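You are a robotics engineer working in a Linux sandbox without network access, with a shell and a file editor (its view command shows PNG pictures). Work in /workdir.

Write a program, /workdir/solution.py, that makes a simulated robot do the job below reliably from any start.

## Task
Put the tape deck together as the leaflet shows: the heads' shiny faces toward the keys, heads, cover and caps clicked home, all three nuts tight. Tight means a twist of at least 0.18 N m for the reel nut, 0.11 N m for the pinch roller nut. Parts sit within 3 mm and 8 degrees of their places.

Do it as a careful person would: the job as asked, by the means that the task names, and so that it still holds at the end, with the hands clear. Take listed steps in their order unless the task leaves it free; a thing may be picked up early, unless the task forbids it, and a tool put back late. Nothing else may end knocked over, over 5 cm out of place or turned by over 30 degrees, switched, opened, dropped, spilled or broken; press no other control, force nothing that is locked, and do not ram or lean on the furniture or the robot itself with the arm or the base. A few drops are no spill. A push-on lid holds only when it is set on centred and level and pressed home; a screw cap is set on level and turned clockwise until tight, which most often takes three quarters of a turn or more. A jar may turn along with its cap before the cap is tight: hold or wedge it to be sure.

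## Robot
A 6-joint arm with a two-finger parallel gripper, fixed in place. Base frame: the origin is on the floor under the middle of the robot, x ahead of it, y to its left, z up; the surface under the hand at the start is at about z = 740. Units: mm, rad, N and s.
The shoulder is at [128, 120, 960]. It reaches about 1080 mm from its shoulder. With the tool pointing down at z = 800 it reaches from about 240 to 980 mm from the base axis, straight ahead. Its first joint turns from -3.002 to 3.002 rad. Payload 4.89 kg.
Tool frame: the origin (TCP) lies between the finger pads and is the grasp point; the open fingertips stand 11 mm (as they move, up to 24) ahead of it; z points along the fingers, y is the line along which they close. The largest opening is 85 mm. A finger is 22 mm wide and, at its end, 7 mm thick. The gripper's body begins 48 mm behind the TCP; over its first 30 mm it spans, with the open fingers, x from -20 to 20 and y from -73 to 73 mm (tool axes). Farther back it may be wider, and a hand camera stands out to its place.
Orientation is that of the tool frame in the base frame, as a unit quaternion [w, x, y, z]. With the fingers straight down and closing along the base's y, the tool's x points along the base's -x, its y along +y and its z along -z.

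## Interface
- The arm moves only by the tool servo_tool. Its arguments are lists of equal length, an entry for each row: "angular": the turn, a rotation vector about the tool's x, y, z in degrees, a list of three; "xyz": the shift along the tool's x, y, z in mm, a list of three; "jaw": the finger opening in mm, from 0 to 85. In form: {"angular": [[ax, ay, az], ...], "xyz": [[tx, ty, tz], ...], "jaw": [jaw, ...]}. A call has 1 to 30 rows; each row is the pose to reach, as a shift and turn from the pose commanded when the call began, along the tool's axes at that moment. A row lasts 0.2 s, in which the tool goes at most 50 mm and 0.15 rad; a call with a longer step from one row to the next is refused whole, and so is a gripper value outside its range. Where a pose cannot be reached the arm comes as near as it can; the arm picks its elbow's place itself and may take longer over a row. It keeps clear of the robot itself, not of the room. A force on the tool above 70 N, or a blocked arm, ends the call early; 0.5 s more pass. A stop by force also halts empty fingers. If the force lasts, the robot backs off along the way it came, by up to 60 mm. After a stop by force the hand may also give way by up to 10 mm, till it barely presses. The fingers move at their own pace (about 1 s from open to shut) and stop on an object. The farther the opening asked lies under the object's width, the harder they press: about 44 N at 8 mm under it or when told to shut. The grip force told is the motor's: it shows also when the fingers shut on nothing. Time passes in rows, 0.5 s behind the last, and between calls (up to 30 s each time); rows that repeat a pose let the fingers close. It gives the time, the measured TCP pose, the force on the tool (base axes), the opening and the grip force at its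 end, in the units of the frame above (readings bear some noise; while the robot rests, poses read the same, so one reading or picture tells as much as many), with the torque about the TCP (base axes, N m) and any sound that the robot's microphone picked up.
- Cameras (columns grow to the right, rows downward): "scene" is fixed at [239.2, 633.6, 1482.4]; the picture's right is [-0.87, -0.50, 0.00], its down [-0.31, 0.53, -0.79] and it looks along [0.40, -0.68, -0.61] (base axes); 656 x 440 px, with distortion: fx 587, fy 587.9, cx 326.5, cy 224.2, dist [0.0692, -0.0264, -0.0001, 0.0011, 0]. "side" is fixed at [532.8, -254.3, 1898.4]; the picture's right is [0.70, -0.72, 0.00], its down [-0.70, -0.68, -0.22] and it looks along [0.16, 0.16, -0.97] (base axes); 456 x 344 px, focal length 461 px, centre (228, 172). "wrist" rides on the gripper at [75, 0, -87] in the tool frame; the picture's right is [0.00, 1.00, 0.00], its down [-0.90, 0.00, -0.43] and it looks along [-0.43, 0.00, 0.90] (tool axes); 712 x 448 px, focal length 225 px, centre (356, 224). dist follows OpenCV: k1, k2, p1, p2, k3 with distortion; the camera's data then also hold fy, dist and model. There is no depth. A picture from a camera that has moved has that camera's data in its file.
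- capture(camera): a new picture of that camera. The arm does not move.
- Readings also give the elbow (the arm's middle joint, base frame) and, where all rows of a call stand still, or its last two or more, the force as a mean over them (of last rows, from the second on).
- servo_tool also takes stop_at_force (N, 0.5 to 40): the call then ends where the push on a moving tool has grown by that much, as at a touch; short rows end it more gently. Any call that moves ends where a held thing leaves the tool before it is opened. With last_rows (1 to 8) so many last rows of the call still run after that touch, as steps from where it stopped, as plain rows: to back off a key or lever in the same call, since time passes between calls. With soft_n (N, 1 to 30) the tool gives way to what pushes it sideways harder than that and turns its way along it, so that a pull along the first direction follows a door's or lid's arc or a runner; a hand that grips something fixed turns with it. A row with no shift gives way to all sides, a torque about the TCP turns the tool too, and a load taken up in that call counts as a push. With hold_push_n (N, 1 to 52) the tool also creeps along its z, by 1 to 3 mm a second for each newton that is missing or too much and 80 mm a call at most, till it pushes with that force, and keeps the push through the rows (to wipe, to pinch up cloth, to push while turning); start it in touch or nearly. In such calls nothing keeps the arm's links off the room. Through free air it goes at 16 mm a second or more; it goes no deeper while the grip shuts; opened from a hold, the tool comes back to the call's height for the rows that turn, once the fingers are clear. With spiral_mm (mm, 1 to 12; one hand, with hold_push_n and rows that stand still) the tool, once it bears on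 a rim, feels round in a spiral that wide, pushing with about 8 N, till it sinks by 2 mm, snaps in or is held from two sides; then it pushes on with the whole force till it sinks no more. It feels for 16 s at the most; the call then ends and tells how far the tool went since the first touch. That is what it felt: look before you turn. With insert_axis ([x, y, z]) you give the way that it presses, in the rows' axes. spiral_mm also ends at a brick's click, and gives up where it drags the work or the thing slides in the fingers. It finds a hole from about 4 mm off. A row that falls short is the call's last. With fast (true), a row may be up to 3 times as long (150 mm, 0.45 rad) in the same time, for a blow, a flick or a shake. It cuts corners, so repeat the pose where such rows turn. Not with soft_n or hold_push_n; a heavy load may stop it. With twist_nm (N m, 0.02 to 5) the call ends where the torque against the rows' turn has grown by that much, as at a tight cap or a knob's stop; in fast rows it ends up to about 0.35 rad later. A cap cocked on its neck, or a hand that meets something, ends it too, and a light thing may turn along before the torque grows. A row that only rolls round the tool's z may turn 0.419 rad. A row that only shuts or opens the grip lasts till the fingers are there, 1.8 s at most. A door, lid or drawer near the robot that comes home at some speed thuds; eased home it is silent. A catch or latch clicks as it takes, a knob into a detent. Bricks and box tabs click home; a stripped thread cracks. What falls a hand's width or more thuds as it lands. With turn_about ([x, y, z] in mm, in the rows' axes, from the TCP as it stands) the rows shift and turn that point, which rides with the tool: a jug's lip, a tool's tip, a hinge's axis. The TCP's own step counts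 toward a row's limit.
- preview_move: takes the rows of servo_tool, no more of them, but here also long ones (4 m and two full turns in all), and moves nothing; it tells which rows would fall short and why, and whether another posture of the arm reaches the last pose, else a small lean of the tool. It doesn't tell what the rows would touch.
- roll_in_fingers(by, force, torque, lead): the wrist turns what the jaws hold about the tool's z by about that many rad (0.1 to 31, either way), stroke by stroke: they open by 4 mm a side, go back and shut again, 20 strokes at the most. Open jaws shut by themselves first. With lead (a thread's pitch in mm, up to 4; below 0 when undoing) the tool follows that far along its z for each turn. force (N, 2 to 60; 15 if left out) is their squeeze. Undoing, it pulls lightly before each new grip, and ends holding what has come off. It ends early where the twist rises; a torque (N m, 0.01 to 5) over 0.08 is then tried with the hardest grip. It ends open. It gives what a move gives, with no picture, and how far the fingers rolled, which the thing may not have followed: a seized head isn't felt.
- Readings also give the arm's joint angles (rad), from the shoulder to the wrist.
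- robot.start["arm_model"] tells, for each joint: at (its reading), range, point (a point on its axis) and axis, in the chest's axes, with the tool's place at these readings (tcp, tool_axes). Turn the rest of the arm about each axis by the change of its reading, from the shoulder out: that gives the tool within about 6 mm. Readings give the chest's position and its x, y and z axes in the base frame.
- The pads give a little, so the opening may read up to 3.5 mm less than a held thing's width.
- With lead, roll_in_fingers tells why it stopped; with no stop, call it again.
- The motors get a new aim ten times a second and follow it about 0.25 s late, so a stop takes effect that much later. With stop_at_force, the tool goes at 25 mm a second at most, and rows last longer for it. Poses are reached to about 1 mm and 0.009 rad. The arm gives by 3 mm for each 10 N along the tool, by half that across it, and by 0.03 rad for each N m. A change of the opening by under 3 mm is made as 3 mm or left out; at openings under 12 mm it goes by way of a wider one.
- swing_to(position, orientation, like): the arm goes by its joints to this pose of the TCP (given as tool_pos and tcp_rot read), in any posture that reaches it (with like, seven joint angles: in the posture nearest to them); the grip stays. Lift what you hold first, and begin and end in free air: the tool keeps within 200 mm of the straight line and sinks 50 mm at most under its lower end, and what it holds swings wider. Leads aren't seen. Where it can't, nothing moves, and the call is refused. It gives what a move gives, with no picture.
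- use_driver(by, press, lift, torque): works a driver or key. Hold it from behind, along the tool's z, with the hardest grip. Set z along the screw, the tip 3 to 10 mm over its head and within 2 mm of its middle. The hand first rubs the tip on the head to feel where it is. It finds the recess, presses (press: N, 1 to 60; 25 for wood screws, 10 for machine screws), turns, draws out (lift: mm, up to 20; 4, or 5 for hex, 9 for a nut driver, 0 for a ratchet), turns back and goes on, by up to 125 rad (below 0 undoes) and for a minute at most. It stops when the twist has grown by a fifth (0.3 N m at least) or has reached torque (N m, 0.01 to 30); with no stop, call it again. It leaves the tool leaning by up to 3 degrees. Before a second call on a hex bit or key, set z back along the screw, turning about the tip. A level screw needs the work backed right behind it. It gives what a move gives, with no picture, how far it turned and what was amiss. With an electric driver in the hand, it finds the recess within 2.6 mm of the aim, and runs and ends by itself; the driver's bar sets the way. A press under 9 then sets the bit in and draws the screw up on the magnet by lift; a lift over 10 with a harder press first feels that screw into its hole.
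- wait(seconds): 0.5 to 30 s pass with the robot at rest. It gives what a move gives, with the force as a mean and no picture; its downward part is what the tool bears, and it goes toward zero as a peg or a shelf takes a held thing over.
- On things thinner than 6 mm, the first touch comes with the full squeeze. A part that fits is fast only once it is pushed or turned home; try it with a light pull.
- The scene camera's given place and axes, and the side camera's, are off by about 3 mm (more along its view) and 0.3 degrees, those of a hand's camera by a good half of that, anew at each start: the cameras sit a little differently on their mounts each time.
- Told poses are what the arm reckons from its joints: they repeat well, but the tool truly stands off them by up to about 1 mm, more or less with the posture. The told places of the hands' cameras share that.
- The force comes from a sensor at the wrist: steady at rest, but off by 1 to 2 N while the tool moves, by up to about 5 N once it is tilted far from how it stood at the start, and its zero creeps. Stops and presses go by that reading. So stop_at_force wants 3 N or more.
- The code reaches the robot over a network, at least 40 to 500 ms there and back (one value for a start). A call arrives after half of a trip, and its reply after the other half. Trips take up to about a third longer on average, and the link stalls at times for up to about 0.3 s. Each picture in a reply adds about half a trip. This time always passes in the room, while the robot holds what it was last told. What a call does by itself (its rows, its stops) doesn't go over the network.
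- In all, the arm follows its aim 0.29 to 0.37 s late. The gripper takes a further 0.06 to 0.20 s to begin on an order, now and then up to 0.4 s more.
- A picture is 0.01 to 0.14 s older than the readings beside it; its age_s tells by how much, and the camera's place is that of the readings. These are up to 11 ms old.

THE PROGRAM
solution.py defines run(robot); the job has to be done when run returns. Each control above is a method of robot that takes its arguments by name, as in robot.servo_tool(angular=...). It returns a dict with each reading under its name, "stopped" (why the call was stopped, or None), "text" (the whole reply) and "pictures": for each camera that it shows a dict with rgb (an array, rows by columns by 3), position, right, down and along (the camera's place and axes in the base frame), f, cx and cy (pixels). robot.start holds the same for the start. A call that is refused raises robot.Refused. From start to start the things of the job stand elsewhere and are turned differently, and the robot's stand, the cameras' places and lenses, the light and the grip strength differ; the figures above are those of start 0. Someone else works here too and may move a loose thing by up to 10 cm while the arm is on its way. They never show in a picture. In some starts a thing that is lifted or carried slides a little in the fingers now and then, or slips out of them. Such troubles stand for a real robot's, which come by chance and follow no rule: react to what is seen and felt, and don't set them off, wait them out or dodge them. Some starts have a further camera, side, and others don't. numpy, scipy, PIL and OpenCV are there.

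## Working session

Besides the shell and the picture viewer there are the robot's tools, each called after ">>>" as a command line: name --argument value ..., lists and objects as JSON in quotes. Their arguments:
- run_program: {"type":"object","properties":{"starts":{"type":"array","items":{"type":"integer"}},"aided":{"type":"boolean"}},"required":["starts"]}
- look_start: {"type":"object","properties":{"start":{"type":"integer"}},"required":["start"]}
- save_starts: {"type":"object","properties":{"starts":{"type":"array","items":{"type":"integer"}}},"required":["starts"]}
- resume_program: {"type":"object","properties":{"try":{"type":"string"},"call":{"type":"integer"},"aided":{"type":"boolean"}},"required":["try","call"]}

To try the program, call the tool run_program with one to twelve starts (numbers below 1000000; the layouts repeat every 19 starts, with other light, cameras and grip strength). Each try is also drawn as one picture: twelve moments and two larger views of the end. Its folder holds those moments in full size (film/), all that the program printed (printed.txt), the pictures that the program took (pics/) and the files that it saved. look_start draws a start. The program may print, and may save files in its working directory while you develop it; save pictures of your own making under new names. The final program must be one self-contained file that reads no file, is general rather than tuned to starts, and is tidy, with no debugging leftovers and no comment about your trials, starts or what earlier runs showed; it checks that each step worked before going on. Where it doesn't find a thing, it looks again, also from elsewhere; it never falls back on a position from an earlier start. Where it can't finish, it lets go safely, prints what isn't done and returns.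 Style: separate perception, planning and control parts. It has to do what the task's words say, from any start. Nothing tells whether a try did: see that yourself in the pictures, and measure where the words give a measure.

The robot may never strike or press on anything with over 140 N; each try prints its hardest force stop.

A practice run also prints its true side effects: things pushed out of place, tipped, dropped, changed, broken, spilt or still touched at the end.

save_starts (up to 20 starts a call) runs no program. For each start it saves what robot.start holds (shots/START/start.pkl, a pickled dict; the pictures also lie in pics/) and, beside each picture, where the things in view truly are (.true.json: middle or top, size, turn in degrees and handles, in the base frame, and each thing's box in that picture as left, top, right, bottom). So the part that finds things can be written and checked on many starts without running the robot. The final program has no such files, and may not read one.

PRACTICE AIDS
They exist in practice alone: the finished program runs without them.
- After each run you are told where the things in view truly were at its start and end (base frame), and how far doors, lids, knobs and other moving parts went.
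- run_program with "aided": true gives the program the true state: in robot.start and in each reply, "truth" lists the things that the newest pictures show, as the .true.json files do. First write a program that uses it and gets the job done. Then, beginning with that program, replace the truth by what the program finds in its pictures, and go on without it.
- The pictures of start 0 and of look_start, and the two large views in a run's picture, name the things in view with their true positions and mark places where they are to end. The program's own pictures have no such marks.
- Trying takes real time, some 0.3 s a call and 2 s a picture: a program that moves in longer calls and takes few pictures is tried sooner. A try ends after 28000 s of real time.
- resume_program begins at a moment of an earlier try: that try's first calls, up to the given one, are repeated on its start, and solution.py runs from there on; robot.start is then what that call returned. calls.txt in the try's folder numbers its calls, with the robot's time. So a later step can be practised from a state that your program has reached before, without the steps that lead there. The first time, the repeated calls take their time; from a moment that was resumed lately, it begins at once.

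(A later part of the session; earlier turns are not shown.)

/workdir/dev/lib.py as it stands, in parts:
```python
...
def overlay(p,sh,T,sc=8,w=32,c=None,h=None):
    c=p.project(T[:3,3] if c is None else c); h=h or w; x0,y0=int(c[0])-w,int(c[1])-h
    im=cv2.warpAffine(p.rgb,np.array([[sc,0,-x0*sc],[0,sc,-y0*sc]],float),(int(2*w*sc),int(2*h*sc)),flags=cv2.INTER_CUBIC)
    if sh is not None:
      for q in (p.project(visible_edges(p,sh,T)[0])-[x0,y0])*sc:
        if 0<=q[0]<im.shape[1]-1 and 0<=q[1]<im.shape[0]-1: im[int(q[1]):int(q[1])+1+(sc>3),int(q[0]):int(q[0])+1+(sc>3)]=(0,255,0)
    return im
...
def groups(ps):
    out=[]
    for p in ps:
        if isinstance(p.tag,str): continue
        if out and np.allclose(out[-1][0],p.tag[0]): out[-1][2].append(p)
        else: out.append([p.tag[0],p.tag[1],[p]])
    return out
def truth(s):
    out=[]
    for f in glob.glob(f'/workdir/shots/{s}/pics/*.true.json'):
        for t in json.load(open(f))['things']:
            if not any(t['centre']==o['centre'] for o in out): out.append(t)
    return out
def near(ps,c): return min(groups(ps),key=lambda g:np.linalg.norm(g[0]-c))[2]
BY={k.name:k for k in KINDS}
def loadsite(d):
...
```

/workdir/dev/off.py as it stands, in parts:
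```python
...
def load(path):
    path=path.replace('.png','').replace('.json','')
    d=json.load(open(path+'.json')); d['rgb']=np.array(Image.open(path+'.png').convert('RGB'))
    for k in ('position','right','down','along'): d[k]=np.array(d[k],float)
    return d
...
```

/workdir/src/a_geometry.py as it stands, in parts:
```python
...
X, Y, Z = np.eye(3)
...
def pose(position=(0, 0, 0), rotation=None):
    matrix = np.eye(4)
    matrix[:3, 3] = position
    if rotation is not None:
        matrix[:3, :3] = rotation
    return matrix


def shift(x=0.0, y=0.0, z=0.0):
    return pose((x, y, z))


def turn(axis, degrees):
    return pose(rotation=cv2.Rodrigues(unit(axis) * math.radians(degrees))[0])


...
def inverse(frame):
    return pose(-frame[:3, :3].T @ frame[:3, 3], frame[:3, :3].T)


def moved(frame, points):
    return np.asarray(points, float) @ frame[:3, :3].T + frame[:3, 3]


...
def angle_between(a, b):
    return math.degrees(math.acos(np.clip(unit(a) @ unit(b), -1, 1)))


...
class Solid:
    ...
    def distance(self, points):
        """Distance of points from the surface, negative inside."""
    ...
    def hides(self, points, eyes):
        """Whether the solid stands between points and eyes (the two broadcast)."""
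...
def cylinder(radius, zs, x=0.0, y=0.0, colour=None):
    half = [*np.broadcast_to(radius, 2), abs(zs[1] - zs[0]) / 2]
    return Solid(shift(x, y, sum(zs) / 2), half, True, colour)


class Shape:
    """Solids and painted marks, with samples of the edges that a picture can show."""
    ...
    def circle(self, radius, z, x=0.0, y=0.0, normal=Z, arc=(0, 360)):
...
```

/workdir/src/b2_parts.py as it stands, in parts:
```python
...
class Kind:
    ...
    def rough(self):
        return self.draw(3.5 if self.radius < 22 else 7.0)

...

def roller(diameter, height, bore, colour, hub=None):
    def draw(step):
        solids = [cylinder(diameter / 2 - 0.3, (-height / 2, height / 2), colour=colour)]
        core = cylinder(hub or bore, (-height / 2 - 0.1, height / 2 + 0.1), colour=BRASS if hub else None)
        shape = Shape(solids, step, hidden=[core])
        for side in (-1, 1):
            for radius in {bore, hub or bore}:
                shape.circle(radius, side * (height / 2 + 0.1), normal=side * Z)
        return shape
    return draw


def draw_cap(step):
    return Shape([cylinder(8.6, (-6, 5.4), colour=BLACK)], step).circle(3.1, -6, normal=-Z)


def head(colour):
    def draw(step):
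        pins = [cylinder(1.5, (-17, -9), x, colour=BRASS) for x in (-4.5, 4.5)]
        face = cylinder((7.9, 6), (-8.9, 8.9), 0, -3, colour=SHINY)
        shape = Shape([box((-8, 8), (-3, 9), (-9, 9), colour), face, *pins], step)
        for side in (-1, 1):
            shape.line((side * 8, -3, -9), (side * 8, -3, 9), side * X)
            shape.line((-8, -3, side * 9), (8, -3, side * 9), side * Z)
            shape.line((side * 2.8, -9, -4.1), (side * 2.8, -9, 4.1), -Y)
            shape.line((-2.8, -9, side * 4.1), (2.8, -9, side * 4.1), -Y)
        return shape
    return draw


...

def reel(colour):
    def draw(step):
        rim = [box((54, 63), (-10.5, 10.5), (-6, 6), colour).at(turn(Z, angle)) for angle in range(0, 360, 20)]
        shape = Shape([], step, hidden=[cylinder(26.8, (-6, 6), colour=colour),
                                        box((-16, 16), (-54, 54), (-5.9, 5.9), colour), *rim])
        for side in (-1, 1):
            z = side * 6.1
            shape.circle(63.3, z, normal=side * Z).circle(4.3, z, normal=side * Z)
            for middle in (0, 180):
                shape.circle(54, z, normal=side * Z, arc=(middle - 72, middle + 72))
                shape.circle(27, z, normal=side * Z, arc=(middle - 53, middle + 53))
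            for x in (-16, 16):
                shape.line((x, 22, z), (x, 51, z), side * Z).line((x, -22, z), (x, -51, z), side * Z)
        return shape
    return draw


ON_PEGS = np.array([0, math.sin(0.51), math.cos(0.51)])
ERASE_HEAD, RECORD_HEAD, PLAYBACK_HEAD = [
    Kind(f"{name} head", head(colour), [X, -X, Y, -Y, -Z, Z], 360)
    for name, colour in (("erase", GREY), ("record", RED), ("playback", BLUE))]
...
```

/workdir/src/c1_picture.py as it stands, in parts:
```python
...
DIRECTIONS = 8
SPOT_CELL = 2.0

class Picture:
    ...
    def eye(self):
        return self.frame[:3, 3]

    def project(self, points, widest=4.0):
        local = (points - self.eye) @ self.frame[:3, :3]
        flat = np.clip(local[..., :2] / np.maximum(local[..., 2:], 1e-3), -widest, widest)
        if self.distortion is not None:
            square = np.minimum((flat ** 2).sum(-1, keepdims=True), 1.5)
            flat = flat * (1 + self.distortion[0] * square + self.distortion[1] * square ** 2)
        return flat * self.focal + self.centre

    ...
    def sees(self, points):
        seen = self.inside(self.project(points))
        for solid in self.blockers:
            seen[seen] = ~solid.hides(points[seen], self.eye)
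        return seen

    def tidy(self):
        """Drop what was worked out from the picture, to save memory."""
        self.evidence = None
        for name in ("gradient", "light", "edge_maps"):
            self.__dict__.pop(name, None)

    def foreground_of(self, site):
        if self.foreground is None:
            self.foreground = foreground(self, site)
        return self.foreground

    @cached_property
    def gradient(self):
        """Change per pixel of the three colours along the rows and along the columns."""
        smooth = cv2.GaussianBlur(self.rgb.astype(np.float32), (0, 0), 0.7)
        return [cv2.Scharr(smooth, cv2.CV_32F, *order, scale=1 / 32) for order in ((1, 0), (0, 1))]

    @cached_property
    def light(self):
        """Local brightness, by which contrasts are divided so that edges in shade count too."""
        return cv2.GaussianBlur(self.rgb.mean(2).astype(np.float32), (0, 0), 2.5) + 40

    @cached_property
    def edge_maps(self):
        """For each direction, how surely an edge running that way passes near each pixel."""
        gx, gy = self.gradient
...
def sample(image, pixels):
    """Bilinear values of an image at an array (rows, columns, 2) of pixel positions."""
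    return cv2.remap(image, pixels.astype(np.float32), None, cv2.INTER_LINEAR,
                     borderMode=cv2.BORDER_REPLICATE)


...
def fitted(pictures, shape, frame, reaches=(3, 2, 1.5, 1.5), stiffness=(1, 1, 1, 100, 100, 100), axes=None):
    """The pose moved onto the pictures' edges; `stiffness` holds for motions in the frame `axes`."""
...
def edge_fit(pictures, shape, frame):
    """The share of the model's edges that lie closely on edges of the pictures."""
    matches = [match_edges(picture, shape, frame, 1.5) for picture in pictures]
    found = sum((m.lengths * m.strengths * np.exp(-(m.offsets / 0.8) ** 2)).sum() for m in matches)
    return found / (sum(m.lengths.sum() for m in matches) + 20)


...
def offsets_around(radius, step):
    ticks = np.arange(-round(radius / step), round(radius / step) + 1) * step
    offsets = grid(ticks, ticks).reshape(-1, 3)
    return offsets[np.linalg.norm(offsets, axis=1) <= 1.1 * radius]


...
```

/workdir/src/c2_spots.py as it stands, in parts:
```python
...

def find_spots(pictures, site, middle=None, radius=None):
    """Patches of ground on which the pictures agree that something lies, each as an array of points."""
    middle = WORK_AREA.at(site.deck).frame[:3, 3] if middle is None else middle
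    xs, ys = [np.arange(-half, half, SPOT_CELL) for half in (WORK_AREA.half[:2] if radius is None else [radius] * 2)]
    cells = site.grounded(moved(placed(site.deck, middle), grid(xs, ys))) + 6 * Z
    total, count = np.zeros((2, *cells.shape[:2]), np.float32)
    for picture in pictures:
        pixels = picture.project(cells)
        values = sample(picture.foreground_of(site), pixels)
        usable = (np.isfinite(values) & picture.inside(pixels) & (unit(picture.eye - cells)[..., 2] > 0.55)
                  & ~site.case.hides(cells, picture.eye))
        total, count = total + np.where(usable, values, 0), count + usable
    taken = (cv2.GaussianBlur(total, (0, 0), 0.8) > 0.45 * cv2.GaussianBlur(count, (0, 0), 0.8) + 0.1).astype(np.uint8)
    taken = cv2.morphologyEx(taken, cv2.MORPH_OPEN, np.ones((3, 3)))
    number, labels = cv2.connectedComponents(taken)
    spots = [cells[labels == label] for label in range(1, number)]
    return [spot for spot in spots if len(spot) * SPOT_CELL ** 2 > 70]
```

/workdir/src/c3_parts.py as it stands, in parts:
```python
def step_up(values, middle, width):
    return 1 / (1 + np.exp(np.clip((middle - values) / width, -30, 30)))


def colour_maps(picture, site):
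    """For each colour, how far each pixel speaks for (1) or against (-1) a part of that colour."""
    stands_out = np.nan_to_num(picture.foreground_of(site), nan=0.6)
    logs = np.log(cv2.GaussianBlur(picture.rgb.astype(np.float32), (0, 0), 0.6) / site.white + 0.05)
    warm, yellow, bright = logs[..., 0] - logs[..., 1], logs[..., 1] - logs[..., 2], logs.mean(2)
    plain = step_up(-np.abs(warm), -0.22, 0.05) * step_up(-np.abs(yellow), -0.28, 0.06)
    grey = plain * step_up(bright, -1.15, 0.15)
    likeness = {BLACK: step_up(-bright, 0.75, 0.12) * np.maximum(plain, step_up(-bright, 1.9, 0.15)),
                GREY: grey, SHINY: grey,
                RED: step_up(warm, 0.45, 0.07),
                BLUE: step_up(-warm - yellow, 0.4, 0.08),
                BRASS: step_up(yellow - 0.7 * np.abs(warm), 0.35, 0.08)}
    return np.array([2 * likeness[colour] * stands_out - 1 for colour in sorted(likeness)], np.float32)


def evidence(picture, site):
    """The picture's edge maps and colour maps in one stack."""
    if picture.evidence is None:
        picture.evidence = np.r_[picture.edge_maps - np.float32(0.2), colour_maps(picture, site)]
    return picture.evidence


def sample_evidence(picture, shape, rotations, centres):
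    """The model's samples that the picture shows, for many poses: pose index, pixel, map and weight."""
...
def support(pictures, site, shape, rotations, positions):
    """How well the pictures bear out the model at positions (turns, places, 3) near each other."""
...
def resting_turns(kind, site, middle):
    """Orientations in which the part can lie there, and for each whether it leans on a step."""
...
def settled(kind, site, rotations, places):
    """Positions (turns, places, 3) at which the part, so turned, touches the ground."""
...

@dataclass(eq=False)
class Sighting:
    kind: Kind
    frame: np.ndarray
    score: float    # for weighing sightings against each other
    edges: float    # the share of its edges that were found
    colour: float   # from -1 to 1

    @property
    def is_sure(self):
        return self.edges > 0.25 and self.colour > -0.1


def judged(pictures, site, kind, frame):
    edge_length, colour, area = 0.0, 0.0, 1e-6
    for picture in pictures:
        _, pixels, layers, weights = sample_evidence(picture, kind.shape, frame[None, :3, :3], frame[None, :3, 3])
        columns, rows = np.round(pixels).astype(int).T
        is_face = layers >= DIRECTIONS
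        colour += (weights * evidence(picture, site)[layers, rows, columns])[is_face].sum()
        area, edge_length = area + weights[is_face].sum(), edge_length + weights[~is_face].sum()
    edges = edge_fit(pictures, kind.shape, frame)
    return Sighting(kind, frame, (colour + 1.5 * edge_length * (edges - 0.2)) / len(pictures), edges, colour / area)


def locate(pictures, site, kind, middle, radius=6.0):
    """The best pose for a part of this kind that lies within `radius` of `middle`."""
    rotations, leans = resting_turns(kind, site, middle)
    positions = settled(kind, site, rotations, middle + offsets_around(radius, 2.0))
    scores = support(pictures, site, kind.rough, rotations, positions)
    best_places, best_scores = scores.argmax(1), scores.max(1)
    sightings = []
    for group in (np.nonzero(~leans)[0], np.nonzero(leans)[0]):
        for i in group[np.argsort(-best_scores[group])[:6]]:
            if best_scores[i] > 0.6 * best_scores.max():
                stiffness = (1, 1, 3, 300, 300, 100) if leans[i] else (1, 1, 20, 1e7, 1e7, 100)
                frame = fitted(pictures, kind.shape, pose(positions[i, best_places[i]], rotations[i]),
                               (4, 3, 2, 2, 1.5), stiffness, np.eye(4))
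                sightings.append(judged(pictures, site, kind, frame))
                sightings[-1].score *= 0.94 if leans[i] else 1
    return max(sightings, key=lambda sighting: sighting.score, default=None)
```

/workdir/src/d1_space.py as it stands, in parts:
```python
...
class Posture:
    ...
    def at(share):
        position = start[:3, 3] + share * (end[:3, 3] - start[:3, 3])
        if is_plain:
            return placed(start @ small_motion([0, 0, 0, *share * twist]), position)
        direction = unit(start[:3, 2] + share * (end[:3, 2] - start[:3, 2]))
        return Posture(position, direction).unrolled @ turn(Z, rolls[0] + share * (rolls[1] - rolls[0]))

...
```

View /tmp/a.png

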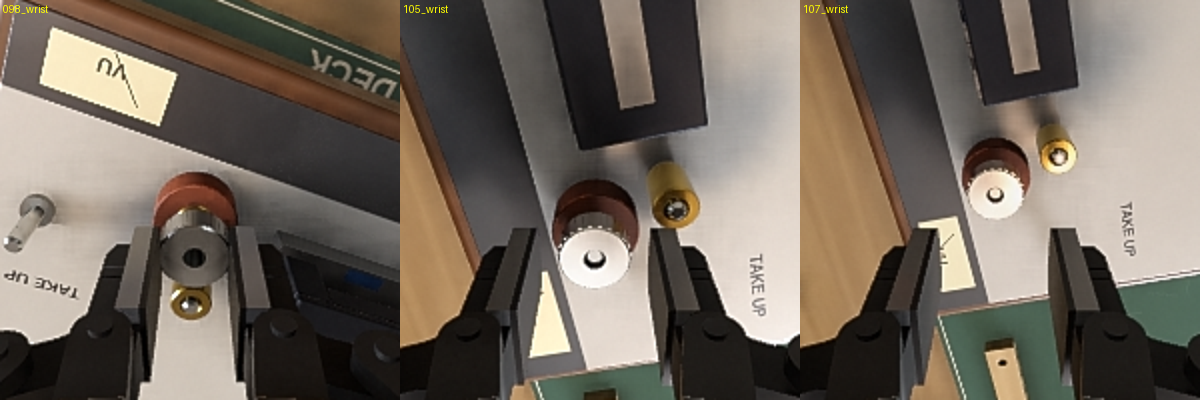

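```bash
cd /workdir && python - <<'E'
p='src/b2_parts.py'; s=open(p).read()
a=s.index('@dataclass(eq=False)\nclass Kind'); b=s.index('    @cached_property\n    def radius')
s=s[:a]+'''@dataclass(eq=False)
class Pinch:
    """A place to take a part: the fingers close `across` it, on a line of contact that runs `along`."""
    width: float
    length: float
    across: np.ndarray = field(default_factory=Y.copy)
    along: np.ndarray = field(default_factory=Z.copy)
    middle: tuple = (0, 0, 0)


@dataclass(eq=False)
class Kind:
    """A kind of part. Its frame lies in the middle of its body, z up as it sits on the deck."""
    name: str
    colour: int
    draw: object        # makes its Shape for a given spacing of the samples
    pinches: list
    rests: list         # the directions that can point up when it lies on level ground
    stands: list        # those of them in which it can be set down safely
    period: float = 0   # the turn about its z after which it looks the same; 0 if it is round
    count: int = 1
    twins: tuple = ()   # turns that leave it looking much the same
    holder: np.ndarray = None   # where it may be kept on the mat, in the deck's frame

'''+s[b:]
a=s.index('def roller('); b=s.index('def draw_cap')
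s=s[:a]+'''def roller(name, colour, diameter, height, bore, hub=None, count=1):
    def draw(step):
        solids = [cylinder(diameter / 2 - 0.3, (-height / 2, height / 2), colour=colour)]
        core = cylinder(hub or bore, (-height / 2 - 0.1, height / 2 + 0.1), colour=BRASS if hub else None)
        shape = Shape(solids, step, hidden=[core])
        for side in (-1, 1):
            for radius in {bore, hub or bore}:
                shape.circle(radius, side * (height / 2 + 0.1), normal=side * Z)
        return shape

    rests = [Z, X] if diameter < 3 * height else [Z]
    return Kind(name, colour, draw, [Pinch(diameter, height)], rests, [Z], count=count)


'''+s[b:]
s=s.replace("def head(colour):","def head(name, colour):").replace('''-Y)
        return shape
    return draw
''','''-Y)
        return shape

    twins = tuple(pose(rotation=matrix) for matrix in Rotation.create_group("O").as_matrix())
    return Kind(name, colour, draw, [Pinch(18, 18), Pinch(16, 18, across=X, middle=(0, 3, 0))],
                [X, -X, Y, -Y, -Z, Z], [X, -X, -Y, -Z], period=360, twins=twins)
''')
s=s.replace("def reel(colour):","def reel(name, colour):").replace('''side * Z)
        return shape
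    return draw


ON_PEGS''','''side * Z)
        return shape

    pinches = [Pinch(54, 12, across=turn(Z, angle)[:3, 0]) for angle in (0, -18, 18)]
    return Kind(name, colour, draw, pinches, [Z], [Z], period=180)


ON_PEGS''')
a=s.index('ON_PEGS =')
s=s[:a]+'''ERASE_HEAD, RECORD_HEAD = head("erase head", GREY), head("record head", RED)
PLAYBACK_HEAD = head("playback head", BLUE)
COVER = Kind("head cover", BLACK, draw_cover,
             [Pinch(32, 12, middle=(x, 0, 6.5)) for x in (0, -22, 22, -44, 44)]
             + [Pinch(12, 14, Z, Y, (x, y, 6.5)) for x in (-24, 24) for y in (-9, 9)],
             rests=[turn(X, -29)[:3, 2], X, Y, -Z], stands=[X, Y, -Z], period=180,
             twins=tuple(turn(X, angle) for angle in (90, 180, 270)), holder=shift(290, -100, 22.8))
SLEEVE = roller("capstan sleeve", BRASS, 14, 20, 3.1)
PINCH_ROLLER = roller("pinch roller", RED, 28, 13, 3.5, hub=6.5)
PINCH_NUT = roller("pinch roller nut", SHINY, 21, 13.5, 3.15)
GUIDE_ROLLER = roller("guide roller", SHINY, 24, 14, 3.6, count=2)
CAP = Kind("roller cap", BLACK, draw_cap, [Pinch(17.5, 11.5)], [Z, X, -Z], [Z, X], count=2, twins=(turn(X, 180),))
PLATTER = roller("reel platter", BLACK, 54, 10, 4.4, count=2)
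SUPPLY_REEL, TAKE_UP_REEL = reel("supply reel", BLUE), reel("take-up reel", GREY)
REEL_NUT = roller("reel nut", BLACK, 28, 17, 4.2, count=2)
KINDS = [ERASE_HEAD, RECORD_HEAD, PLAYBACK_HEAD, COVER, SLEEVE, PINCH_ROLLER, PINCH_NUT, GUIDE_ROLLER,
         CAP, PLATTER, SUPPLY_REEL, TAKE_UP_REEL, REEL_NUT]
'''
s=s.replace('''    @cached_property
    def points(self):''','''    @cached_property
    def smallest_footprint(self):
        sizes = np.sort(np.ptp(self.rough.corners, axis=0))
        return 0.75 * (sizes[1] * sizes[2] if len(self.rests) == 1 else sizes[0] * sizes[1])

    @cached_property
    def points(self):''')
open(p,'w').write(s)

p='src/c1_picture.py'; s=open(p).read()
s=s.replace('''        for solid in self.blockers:
            seen[seen] = ~solid.hides(points[seen], self.eye)
        return seen
''','''        if not seen.any():
            return seen
        low, high = points[seen].min(0), points[seen].max(0)
        sight = (low + high) / 2 - self.eye
        for solid in self.blockers:
            offset = solid.frame[:3, 3] - self.eye
            share = np.clip(offset @ sight / (sight @ sight), 0, 1)
            if np.linalg.norm(offset - share * sight) < np.linalg.norm(solid.half) + np.linalg.norm(high - low) / 2:
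                seen[seen] = ~solid.hides(points[seen], self.eye)
        return seen
''')
open(p,'w').write(s)

p='src/c3_parts.py'; s=open(p).read()
a=s.index('    plain = step_up'); b=s.index('def evidence(')
s=s[:a]+'''    plain = step_up(-np.abs(warm), -0.28, 0.05) * step_up(-np.abs(yellow), -0.34, 0.06)
    grey = plain * step_up(bright, -1.25, 0.15)
    likeness = {BLACK: step_up(-bright, 0.6, 0.12) * np.maximum(plain, step_up(-bright, 1.9, 0.15)),
                GREY: grey, SHINY: grey,
                RED: step_up(warm, 0.45, 0.07),
                BLUE: step_up(-warm - yellow, 0.4, 0.08),
                BRASS: step_up(yellow - 0.7 * np.abs(warm), 0.35, 0.08)}
    return np.array([2 * likeness[colour] * stands_out - 1 for colour in sorted(likeness)], np.float32)


'''+s[b:]
a=s.index('@dataclass(eq=False)\nclass Sighting')
s=s[:a]+'''@dataclass(eq=False)
class Part:
    """A part at a pose, and how well the pictures bear it out."""
    kind: Kind
    frame: np.ndarray
    score: float = 0.0    # for weighing sightings against each other
    edges: float = 0.0    # the share of its edges that were found
    colour: float = 0.0   # from -1 to 1
    leans: bool = False   # on a step or on another thing

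    @property
    def position(self):
        return self.frame[:3, 3]

    @property
    def solids(self):
        return [solid.at(self.frame) for solid in self.kind.rough.solids]

    @property
    def is_sure(self):
        return self.edges > 0.28 and self.edges + 0.4 * self.colour > 0.33


def judged(pictures, site, kind, frame, leans=False):
    edge_length, colour, area = 0.0, 0.0, 1e-6
    for picture in pictures:
        _, pixels, layers, weights = sample_evidence(picture, kind.shape, frame[None, :3, :3], frame[None, :3, 3])
        columns, rows = np.round(pixels).astype(int).T
        is_face = layers >= DIRECTIONS
        colour += (weights * evidence(picture, site)[layers, rows, columns])[is_face].sum()
        area, edge_length = area + weights[is_face].sum(), edge_length + weights[~is_face].sum()
    edges = edge_fit(pictures, kind.shape, frame)
    score = (colour + 1.5 * edge_length * (edges - 0.2)) / len(pictures)
    return Part(kind, frame, score * (0.94 if leans else 1), edges, colour / area, leans)


def refitted(pictures, site, kind, frame, leans=False):
    """The part with its pose moved onto the edges near it; unless it leans, it keeps its tilt."""
    stiffness = (1, 1, 3, 300, 300, 100) if leans else (1, 1, 20, 1e7, 1e7, 100)
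    frame = fitted(pictures, kind.shape, frame, (4, 3, 2, 2, 1.5), stiffness, np.eye(4))
    return judged(pictures, site, kind, frame, leans)


def best_of(parts):
    return max(parts, key=lambda part: part.score, default=None)


def locate(pictures, site, kind, middle, radius=6.0):
    """The best pose for a part of this kind that lies within `radius` of `middle`."""
    if kind.holder is not None and np.linalg.norm((moved(inverse(site.deck), middle) - kind.holder[:3, 3])[:2]) < 25:
        kept = refitted(pictures, site, kind, site.deck @ kind.holder)
        if kept.edges > 0.47:
            return kept
    rotations, leans = resting_turns(kind, site, middle)
    positions = settled(kind, site, rotations, middle + offsets_around(radius, 2.0 if kind.radius < 35 else 3.0))
    scores = support(pictures, site, kind.rough, rotations, positions)
    places, scores = scores.argmax(1), scores.max(1)
    parts = []
    for group in (np.nonzero(~leans)[0], np.nonzero(leans)[0]):
        for i in group[np.argsort(-scores[group])[:6]]:
            if scores[i] >= min(0.6 * scores.max(), scores.max()):
                parts.append(refitted(pictures, site, kind, pose(positions[i, places[i]], rotations[i]), leans[i]))
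    return best_of(parts)


def right_way_round(pictures, site, part, expected=None):
    """The best of the poses that look much like the part's; in doubt, the one that was expected."""
    parts = [part] + [refitted(pictures, site, part.kind, part.frame @ twin, part.leans) for twin in part.kind.twins]
    if expected is not None:
        for other in parts:
            other.score *= 1.15 if angle_between(other.frame[:3, 2], expected[:3, 2]) < 50 else 1
    return best_of(parts)


def densest(cells, radius):
    """The middle of the disc that covers the most cells, and those cells."""
    few = cells[::1 + len(cells) // 500]
    middle = few[(np.linalg.norm(few[:, None, :2] - few[:, :2], axis=2) < radius).sum(1).argmax()]
    for _ in range(3):
        inside = cells[np.linalg.norm(cells[:, :2] - middle[:2], axis=1) < radius + 3]
        middle = inside.mean(0)
    return middle, inside


def may_be(pictures, site, kind, cells):
    """Whether a patch is large enough for the kind and shows enough of its colour."""
    shares = [(sample(evidence(picture, site)[DIRECTIONS - 1 + kind.colour], picture.project(cells)[None]) > -0.3).mean()
              for picture in pictures]
    return len(cells) * SPOT_CELL ** 2 > 0.45 * kind.smallest_footprint and max(shares) > 0.12


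def recognise(pictures, site, spot, kinds):
    """The parts, of the kinds listed, that make up a spot."""
    reach = spot.radius + 6
    cells = [patch.cells for patch in find_spots(pictures, site, spot.middle, spot.radius + 30)
             if np.linalg.norm(patch.cells[:, :2] - spot.middle[:2], axis=1).min() < reach]
    cells, kinds, found = np.concatenate(cells or [spot.cells]), list(kinds), []
    while len(cells) * SPOT_CELL ** 2 > SMALLEST_SPOT:
        trials = []
        for kind in sorted(set(kinds), key=KINDS.index):
            middle, inside = densest(cells, kind.radius)
            if may_be(pictures, site, kind, inside):
                trials.append(locate(pictures, site, kind, middle))
        best = best_of([part for part in trials if part.is_sure and not any(overlap(part, other) for other in found)])
        if best is None:
            middle, _ = densest(cells, 12)
            cells = cells[np.linalg.norm(cells[:, :2] - middle[:2], axis=1) > (25 if len(cells) < 300 else np.inf)]
            continue
        found.append(right_way_round(pictures, site, best))
        kinds.remove(best.kind)
        cells = cells[~covered(cells, found[-1], 7)]
    return found


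def covered(points, part, margin):
    """Which points lie within `margin` of the part's outline as seen from above."""
    outline = cv2.convexHull(moved(part.frame, part.kind.points)[:, :2].astype(np.float32))
    return np.array([cv2.pointPolygonTest(outline, (float(x), float(y)), True) > -margin for x, y, _ in points])


def overlap(part, other):
    points = moved(part.frame, part.kind.points)
    return min(solid.distance(np.r_[points, [part.position]]).min() for solid in other.solids) < -3
'''
open(p,'w').write(s)

p='src/c2_spots.py'; s=open(p).read()
s=s.replace('''def find_spots(''','''class Spot:
    """A patch of ground on which something lies."""

    def __init__(self, cells):
        (x, y), self.radius = cv2.minEnclosingCircle(cells[:, :2].astype(np.float32))
        self.cells, self.middle = cells, np.array([x, y, cells[:, 2].mean()])

    @property
    def solids(self):
        height = 70 if self.radius > 80 else 30
        return [cylinder(self.radius, (-6, height)).at(pose(self.middle))]


def find_spots(''').replace('"""Patches of ground on which the pictures agree that something lies, each as an array of points."""','"""The spots on which the pictures agree, all over the table or round `middle`."""')
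s=s.replace('''    spots = [cells[labels == label] for label in range(1, number)]
    return [spot for spot in spots if len(spot) * SPOT_CELL ** 2 > 70]''','''    patches = [cells[labels == label] for label in range(1, number)]
    return [Spot(patch) for patch in patches if len(patch) * SPOT_CELL ** 2 > SMALLEST_SPOT]''')
open(p,'w').write(s)
p='src/c1_picture.py'; s=open(p).read()
s=s.replace("SPOT_CELL = 2.0","SPOT_CELL, SMALLEST_SPOT = 2.0, 70.0"); open(p,'w').write(s)
E
cat > dev/t10.py <<'E'
exec(open('/workdir/dev/lib.py').read())
for s in map(int,sys.argv[1:]):
    site,ps=loadsite(f'011_start{s}'); t00=time.time()
    spots=find_spots(ps[4:16],site); tr=truth(s); got=[]
    for c,r,pics in groups(ps):
        sp=min(spots,key=lambda q:np.linalg.norm(q.middle-c)); t0=time.time()
        if np.linalg.norm(sp.middle-c)>15: print('  nospot',c); continue
        for r in recognise(pics,site,sp,[k for k in KINDS for _ in range(k.count)]):
            off={'head':-4,'cover':-4}.get(r.kind.name.split()[-1],0); cc=moved(r.frame,[0,0,off]); tl=angle_between(r.frame[:3,2],Z)
            t=min(tr,key=lambda t:np.linalg.norm(cc-t['centre'])); d=cc-t['centre']; got.append((r,t))
            if r.kind is PINCH_NUT and np.linalg.norm(d)>15: print('   nut',cc,round(tl),f'{r.score:.0f} {r.edges:.2f} {r.colour:.2f}'); continue
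            if t['name']!=r.kind.name or np.linalg.norm(d)>2.6 or abs(tl-t['tilt'])>5 or r.edges+.4*r.colour<0.45:
                print('  ',r.kind.name,'|',t['name'],cc,d,round(tl),t['tilt'],f'{r.score:.0f} {r.edges:.2f} {r.colour:.2f} {time.time()-t0:.1f}s')
        [p.tidy() for p in pics]
    print(s,'missing',[(t['name'],t['centre']) for t in tr if not any(t is u and r.kind.name==t['name'] for r,u in got)],f'{time.time()-t00:.0f}s',len(got),flush=True)
    pickle.dump([(r.kind.name,r.frame,r.leans) for r,u in got],open(f'/tmp/parts{s}.pkl','wb'))
E
export OMP_NUM_THREADS=1 OPENBLAS_NUM_THREADS=1
(python dev/t10.py 0 1 2 3 4 7 > /tmp/o1.txt 2>&1 & python dev/t10.py 8 9 11 13 15 17 > /tmp/o2.txt 2>&1; wait); cat /tmp/o1.txt /tmp/o2.txt
```

```text
   nut [ 740.84 -268.47  756.34] 0 122 0.66 0.77
0 missing [] 51s 17
   head cover | head cover [ 644.08 -421.97  758.15] [ 0.08 -0.97  1.15] 5 0 525 0.52 0.48 4.7s
   nut [ 577.95 -103.83  746.91] 0 101 0.59 0.59
1 missing [] 48s 17
   nut [492.02  24.68 746.73] 0 79 0.56 0.08
   roller cap | roller cap [613.15 300.12 755.83] [1.15 1.12 0.83] 15 0 54 0.38 0.65 2.4s
  nospot [ 896.02 -213.85  755.  ]
2 missing [('take-up reel', [863.0, -242.0, 755.0]), ('capstan sleeve', [669.0, 357.0, 759.0])] 62s 15
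   nut [657.01 282.3  755.88] 0 115 0.64 0.75
3 missing [] 58s 17
   nut [ 636.23 -264.59  750.36] 39 49 0.48 -0.27
   nut [ 636.52 -264.15  750.37] 42 47 0.48 -0.34
  nospot [651.14 -44.73 755.  ]
  nospot [650.24   0.27 754.2 ]
4 missing [] 63s 19
   nut [478.86 367.38 747.25] 0 121 0.69 0.55
7 missing [('supply reel', [396.0, 895.0, 755.0])] 58s 16
   nut [ 532.93 -168.53  751.1 ] 90 50 0.39 0.32
   roller cap | head cover [551.43  37.64 758.13] [64.43 63.64  3.13] 61 29 32 0.45 -0.22 8.3s
8 missing [] 60s 18
   nut [ 616.   -162.04  756.53] 0 104 0.58 0.70
  nospot [553.02   0.96 755.  ]
9 missing [('guide roller', [419.0, -194.0, 747.0]), ('head cover', [481.0, -145.0, 756.0])] 41s 15
  nospot [ 583.83 -356.86  760.15]
   nut [ 558.93 -275.06  755.77] 0 91 0.52 0.71
  nospot [552.56 -87.89 755.  ]
11 missing [('head cover', [585.0, -360.0, 767.0])] 45s 16
   record head | pinch roller [ 591.39 -350.05  751.48] [5.39 1.95 0.48] 102 26 44 0.32 0.12 10.2s
  nospot [602.47  57.38 755.  ]
   nut [555.14   3.73 746.96] 0 120 0.65 0.78
13 missing [] 68s 18
   nut [540.3  -78.49 747.12] 0 113 0.63 0.71
15 missing [] 53s 17
   nut [ 380.18 -268.53  747.04] 0 113 0.62 0.76
  nospot [653.25 377.1  755.  ]
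  nospot [703.25 377.15 755.  ]
  nospot [801.25 377.26 755.  ]
  nospot [745.24 379.2  751.4 ]
  nospot [848.25 378.31 752.91]
17 missing [] 49s 18
```

```bash
cd /workdir && sed -i 's/rests=\[turn(X, -29)\[:3, 2\], X, Y, -Z\]/rests=[Z, turn(X, -29)[:3, 2], X, Y, -Z]/' src/b2_parts.py && cat > dev/t11.py <<'E'
exec(open('/workdir/dev/lib.py').read())
rows=[]
for s,name,c in ((8,'pinch roller nut',[533,-168,751]),(4,'pinch roller nut',[636,-264,750]),(2,'roller cap',[613,300,756]),(11,'roller cap',None)):
    site,ps=loadsite(f'011_start{s}')
    if c is None: c=[t['centre'] for t in truth(s) if t['name']==name and t['tilt']>80][0]
    c=np.array(c,float); pics=near(ps,c)
    r=locate(pics,site,BY[name],c); print(s,r.score,r.edges,r.colour,r.leans,[round(refitted(pics,site,r.kind,r.frame@t).score) for t in r.kind.twins])
    rows.append(np.hstack([overlay(p,r.kind.shape,r.frame,sc=6,w=35,h=22) for p in pics]))
cv2.imwrite('/tmp/a.png',np.vstack(rows)[...,::-1])
for s in (2,7,9,11):
    site,ps=loadsite(f'011_start{s}'); spots=find_spots(ps[4:16],site); tr=truth(s)
    print(s,len(spots))
    for sp in spots:
        ins=[t['name'] for t in tr if np.linalg.norm(np.array(t['centre'][:2])-sp.middle[:2])<sp.radius]
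        if len(ins)!=1 or sp.radius>35: print('   ',moved(inverse(site.deck),sp.middle).round(),round(sp.radius),len(sp.cells)*4,ins)
E
python dev/t11.py
```

```text
8 49.876270627100126 0.3852605215072729 0.30924195204724975 False []
4 47.15224632290606 0.4820976293259303 -0.33743614189229487 True []
2 58.16252470249098 0.39879584811878344 0.6365372805549799 False [54]
11 77.18434618984027 0.540980981921844 0.4582203190736076 False [73]
2 21
    [  54. -244.   -3.] 12 396 []
    [ 224. -185.   -2.] 60 3564 ['head cover']
    [558.   4.  -3.] 114 13708 []
    [-322.  129.    6.] 67 10116 ['supply reel']
    [322. 125.   6.] 65 4572 ['take-up reel']
    [581.  71.  -3.] 9 140 []
    [338. 125.   6.] 14 356 []
    [-320.  196.    3.] 16 320 []
7 23
    [ 281. -178.   -3.] 68 4620 ['head cover']
    [ 107. -187.   -3.] 12 364 []
    [557.  11.  -3.] 122 13104 []
    [560.   2.  -3.] 6 100 []
    [-322.  129.    6.] 67 10168 ['supply reel']
    [322. 128.   6.] 66 8952 ['take-up reel']
    [-163.   92.    6.] 20 444 []
    [584. 113.  -3.] 17 468 []
    [-320.  196.    5.] 20 364 []
    [-315.  208.   -3.] 11 144 []
9 18
    [ 186. -212.   -3.] 78 5372 ['guide roller', 'pinch roller', 'head cover']
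    [560.   4.  -3.] 114 12764 []
    [189. -68.   6.] 13 460 []
    [-322.  128.    6.] 67 10052 ['supply reel']
    [322. 128.   6.] 67 9540 ['take-up reel']
    [-322.  196.    6.] 8 108 []
11 20
    [ 204. -126.    6.] 13 452 []
    [ 302. -109.   10.] 47 1008 ['head cover']
    [ -26. -114.   65.] 6 84 []
    [239. -99.  12.] 19 732 []
    [560.   4.  -3.] 114 12732 []
    [-322.  131.    6.] 69 10340 ['supply reel']
    [322. 128.   6.] 67 9760 ['take-up reel']
```

View /tmp/a.png

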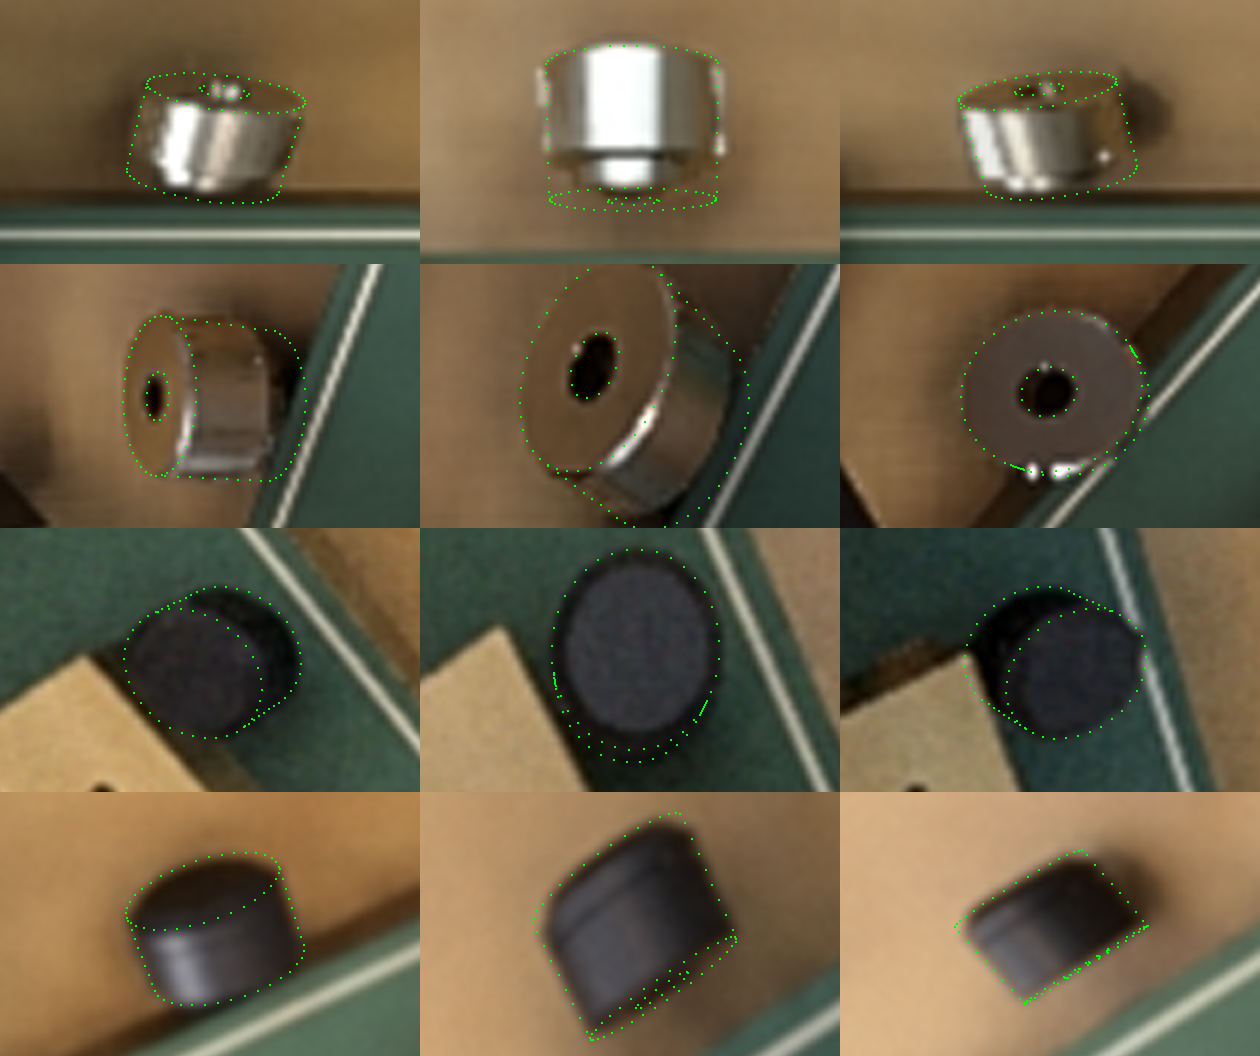

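```bash
cd /workdir && cat > dev/t12.py <<'E'
exec(open('/workdir/dev/lib.py').read())
for s in range(19): print(s,[(t['name'],t['tilt']) for t in truth(s) if t['tilt'] and 'head' not in t['name']])
rows=[]
for s,name in ((9,'reel nut'),(4,'guide roller'),(17,'roller cap'),(0,'reel nut')):
    site,ps=loadsite(f'011_start{s}')
    c=max([t for t in truth(s) if t['name']==name],key=lambda t:t['tilt'])['centre']
    c=np.array(c,float); pics=near(ps,c)
    for p in pics: p.rgb=np.clip(255*(p.rgb/255.)**0.6,0,255).astype(np.uint8)
    rows.append(np.hstack([overlay(p,None,None,sc=5,w=40,h=26,c=c) for p in pics]))
cv2.imwrite('/tmp/a.png',np.vstack(rows)[...,::-1])
E
python dev/t12.py
```

```text
0 []
1 [('reel nut', 30)]
2 [('guide roller', 31)]
3 []
4 [('guide roller', 35)]
5 [('reel nut', 28)]
6 [('guide roller', 25), ('roller cap', 38)]
7 []
8 []
9 [('reel nut', 40), ('roller cap', 40)]
10 []
11 [('roller cap', 90)]
12 [('take-up reel', 7), ('guide roller', 29)]
13 [('pinch roller', 26)]
14 [('roller cap', 42)]
15 []
16 [('supply reel', 7), ('pinch roller', 35)]
17 [('roller cap', 180)]
18 []
```

View /tmp/a.png

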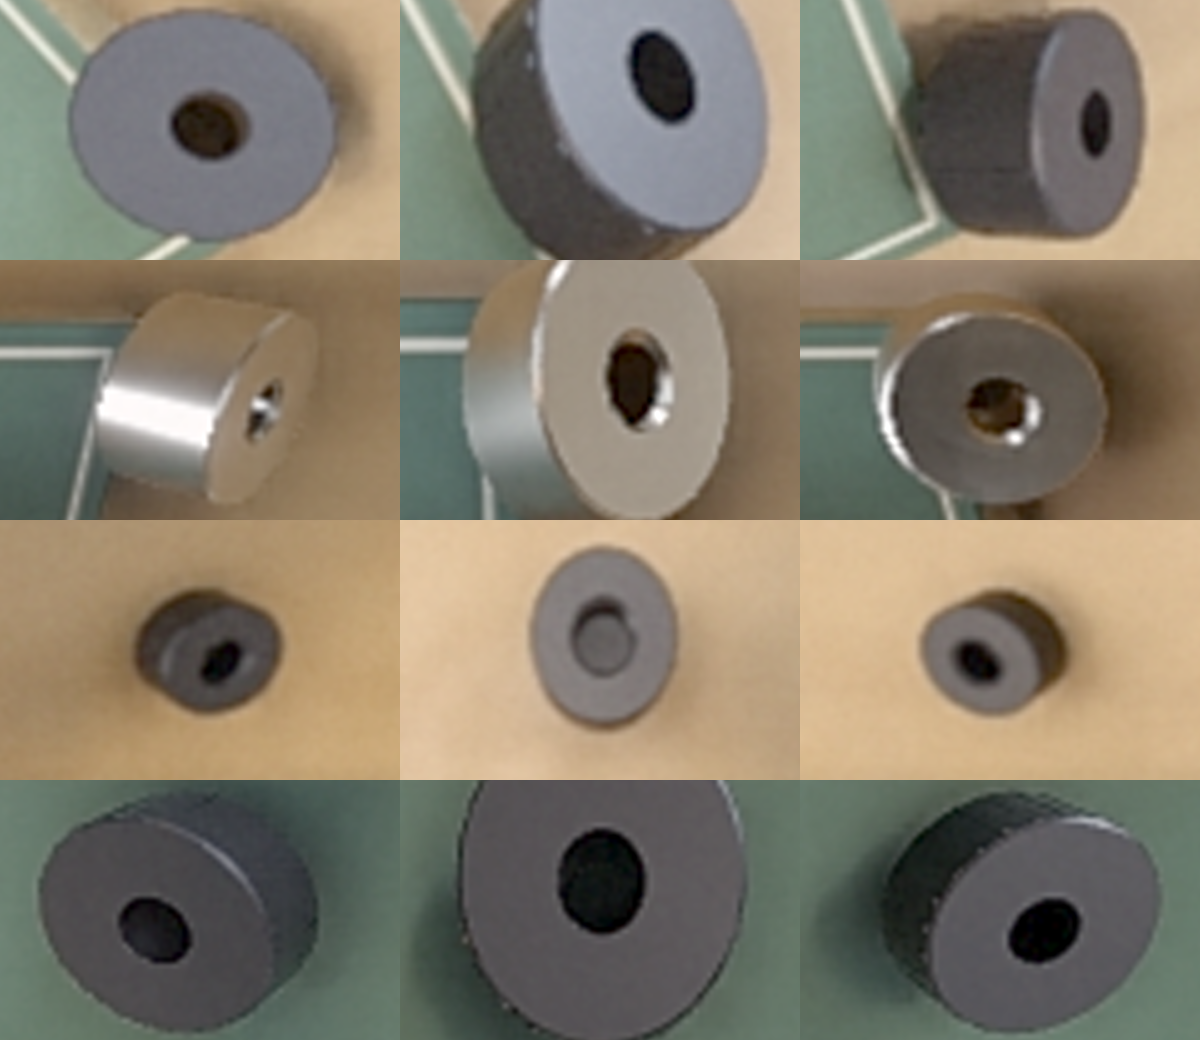

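```bash
cd /workdir && cat > dev/t13.py <<'E'
exec(open('/workdir/dev/lib.py').read())
def cases(name,ss):
    out=[]
    for s in ss:
        site,ps=loadsite(f'011_start{s}')
        for n,F,l in pickle.load(open(f'/tmp/parts{s}.pkl','rb')):
            if n==name: out.append((near(ps,F[:3,3]),F,l))
    return out
def score(cs,sh):
    return np.mean([edge_fit(p,sh,fitted(p,sh,F,(2,1.5,1.5),(1,1,3,300,300,100) if l else (1,1,200,1e7,1e7,100),np.eye(4))) for p,F,l in cs])
def nut(r,top,bot,rb,low,bore):
    sh=Shape([cylinder(r,(bot,top)),cylinder(rb,(low,bot))],1.5)
    return sh.circle(bore,top).circle(bore,low,normal=-Z)
def cap(r,rt,sh_,top):
    s=Shape([cylinder(r,(-6,sh_))],1.5,hidden=[cylinder(rt,(sh_,top))]); return s.circle(rt,top).circle(3.2,-6,normal=-Z)
def descend(cs,f,x,steps):
    best=score(cs,f(*x))
    for it in range(2):
        for i,st in enumerate(steps):
            if not st: continue
            c=[]
            for k in (-3,-2,-1,1,2,3):
                y=list(x); y[i]+=k*st/(1+it); c.append((score(cs,f(*y)),y))
            b=max(c)
            if b[0]>best: best,x=b
    print(np.round(x,2),round(best,3),flush=True)
descend(cases('reel nut',(0,1,9)),nut,[13.7,8.5,-5,8,-8.5,4.2],[.2,.3,1,1.2,0,0])
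descend(cases('pinch roller nut',(0,3,4,8,13)),nut,[10.2,6.75,-3,6.5,-6.75,3.15],[.2,.3,.5,.6,0,0])
descend(cases('roller cap',(0,11,9,17)),cap,[8.8,7.3,3.5,6],[.15,.3,.5,0])
E
python dev/t13.py
```

```text
[13.9  8.2 -5.   6.8 -8.5  4.2] 0.69
[10.3   6.3  -3.    7.1  -6.75  3.15] 0.583
[8.8 7.  4.  6. ] 0.625
```

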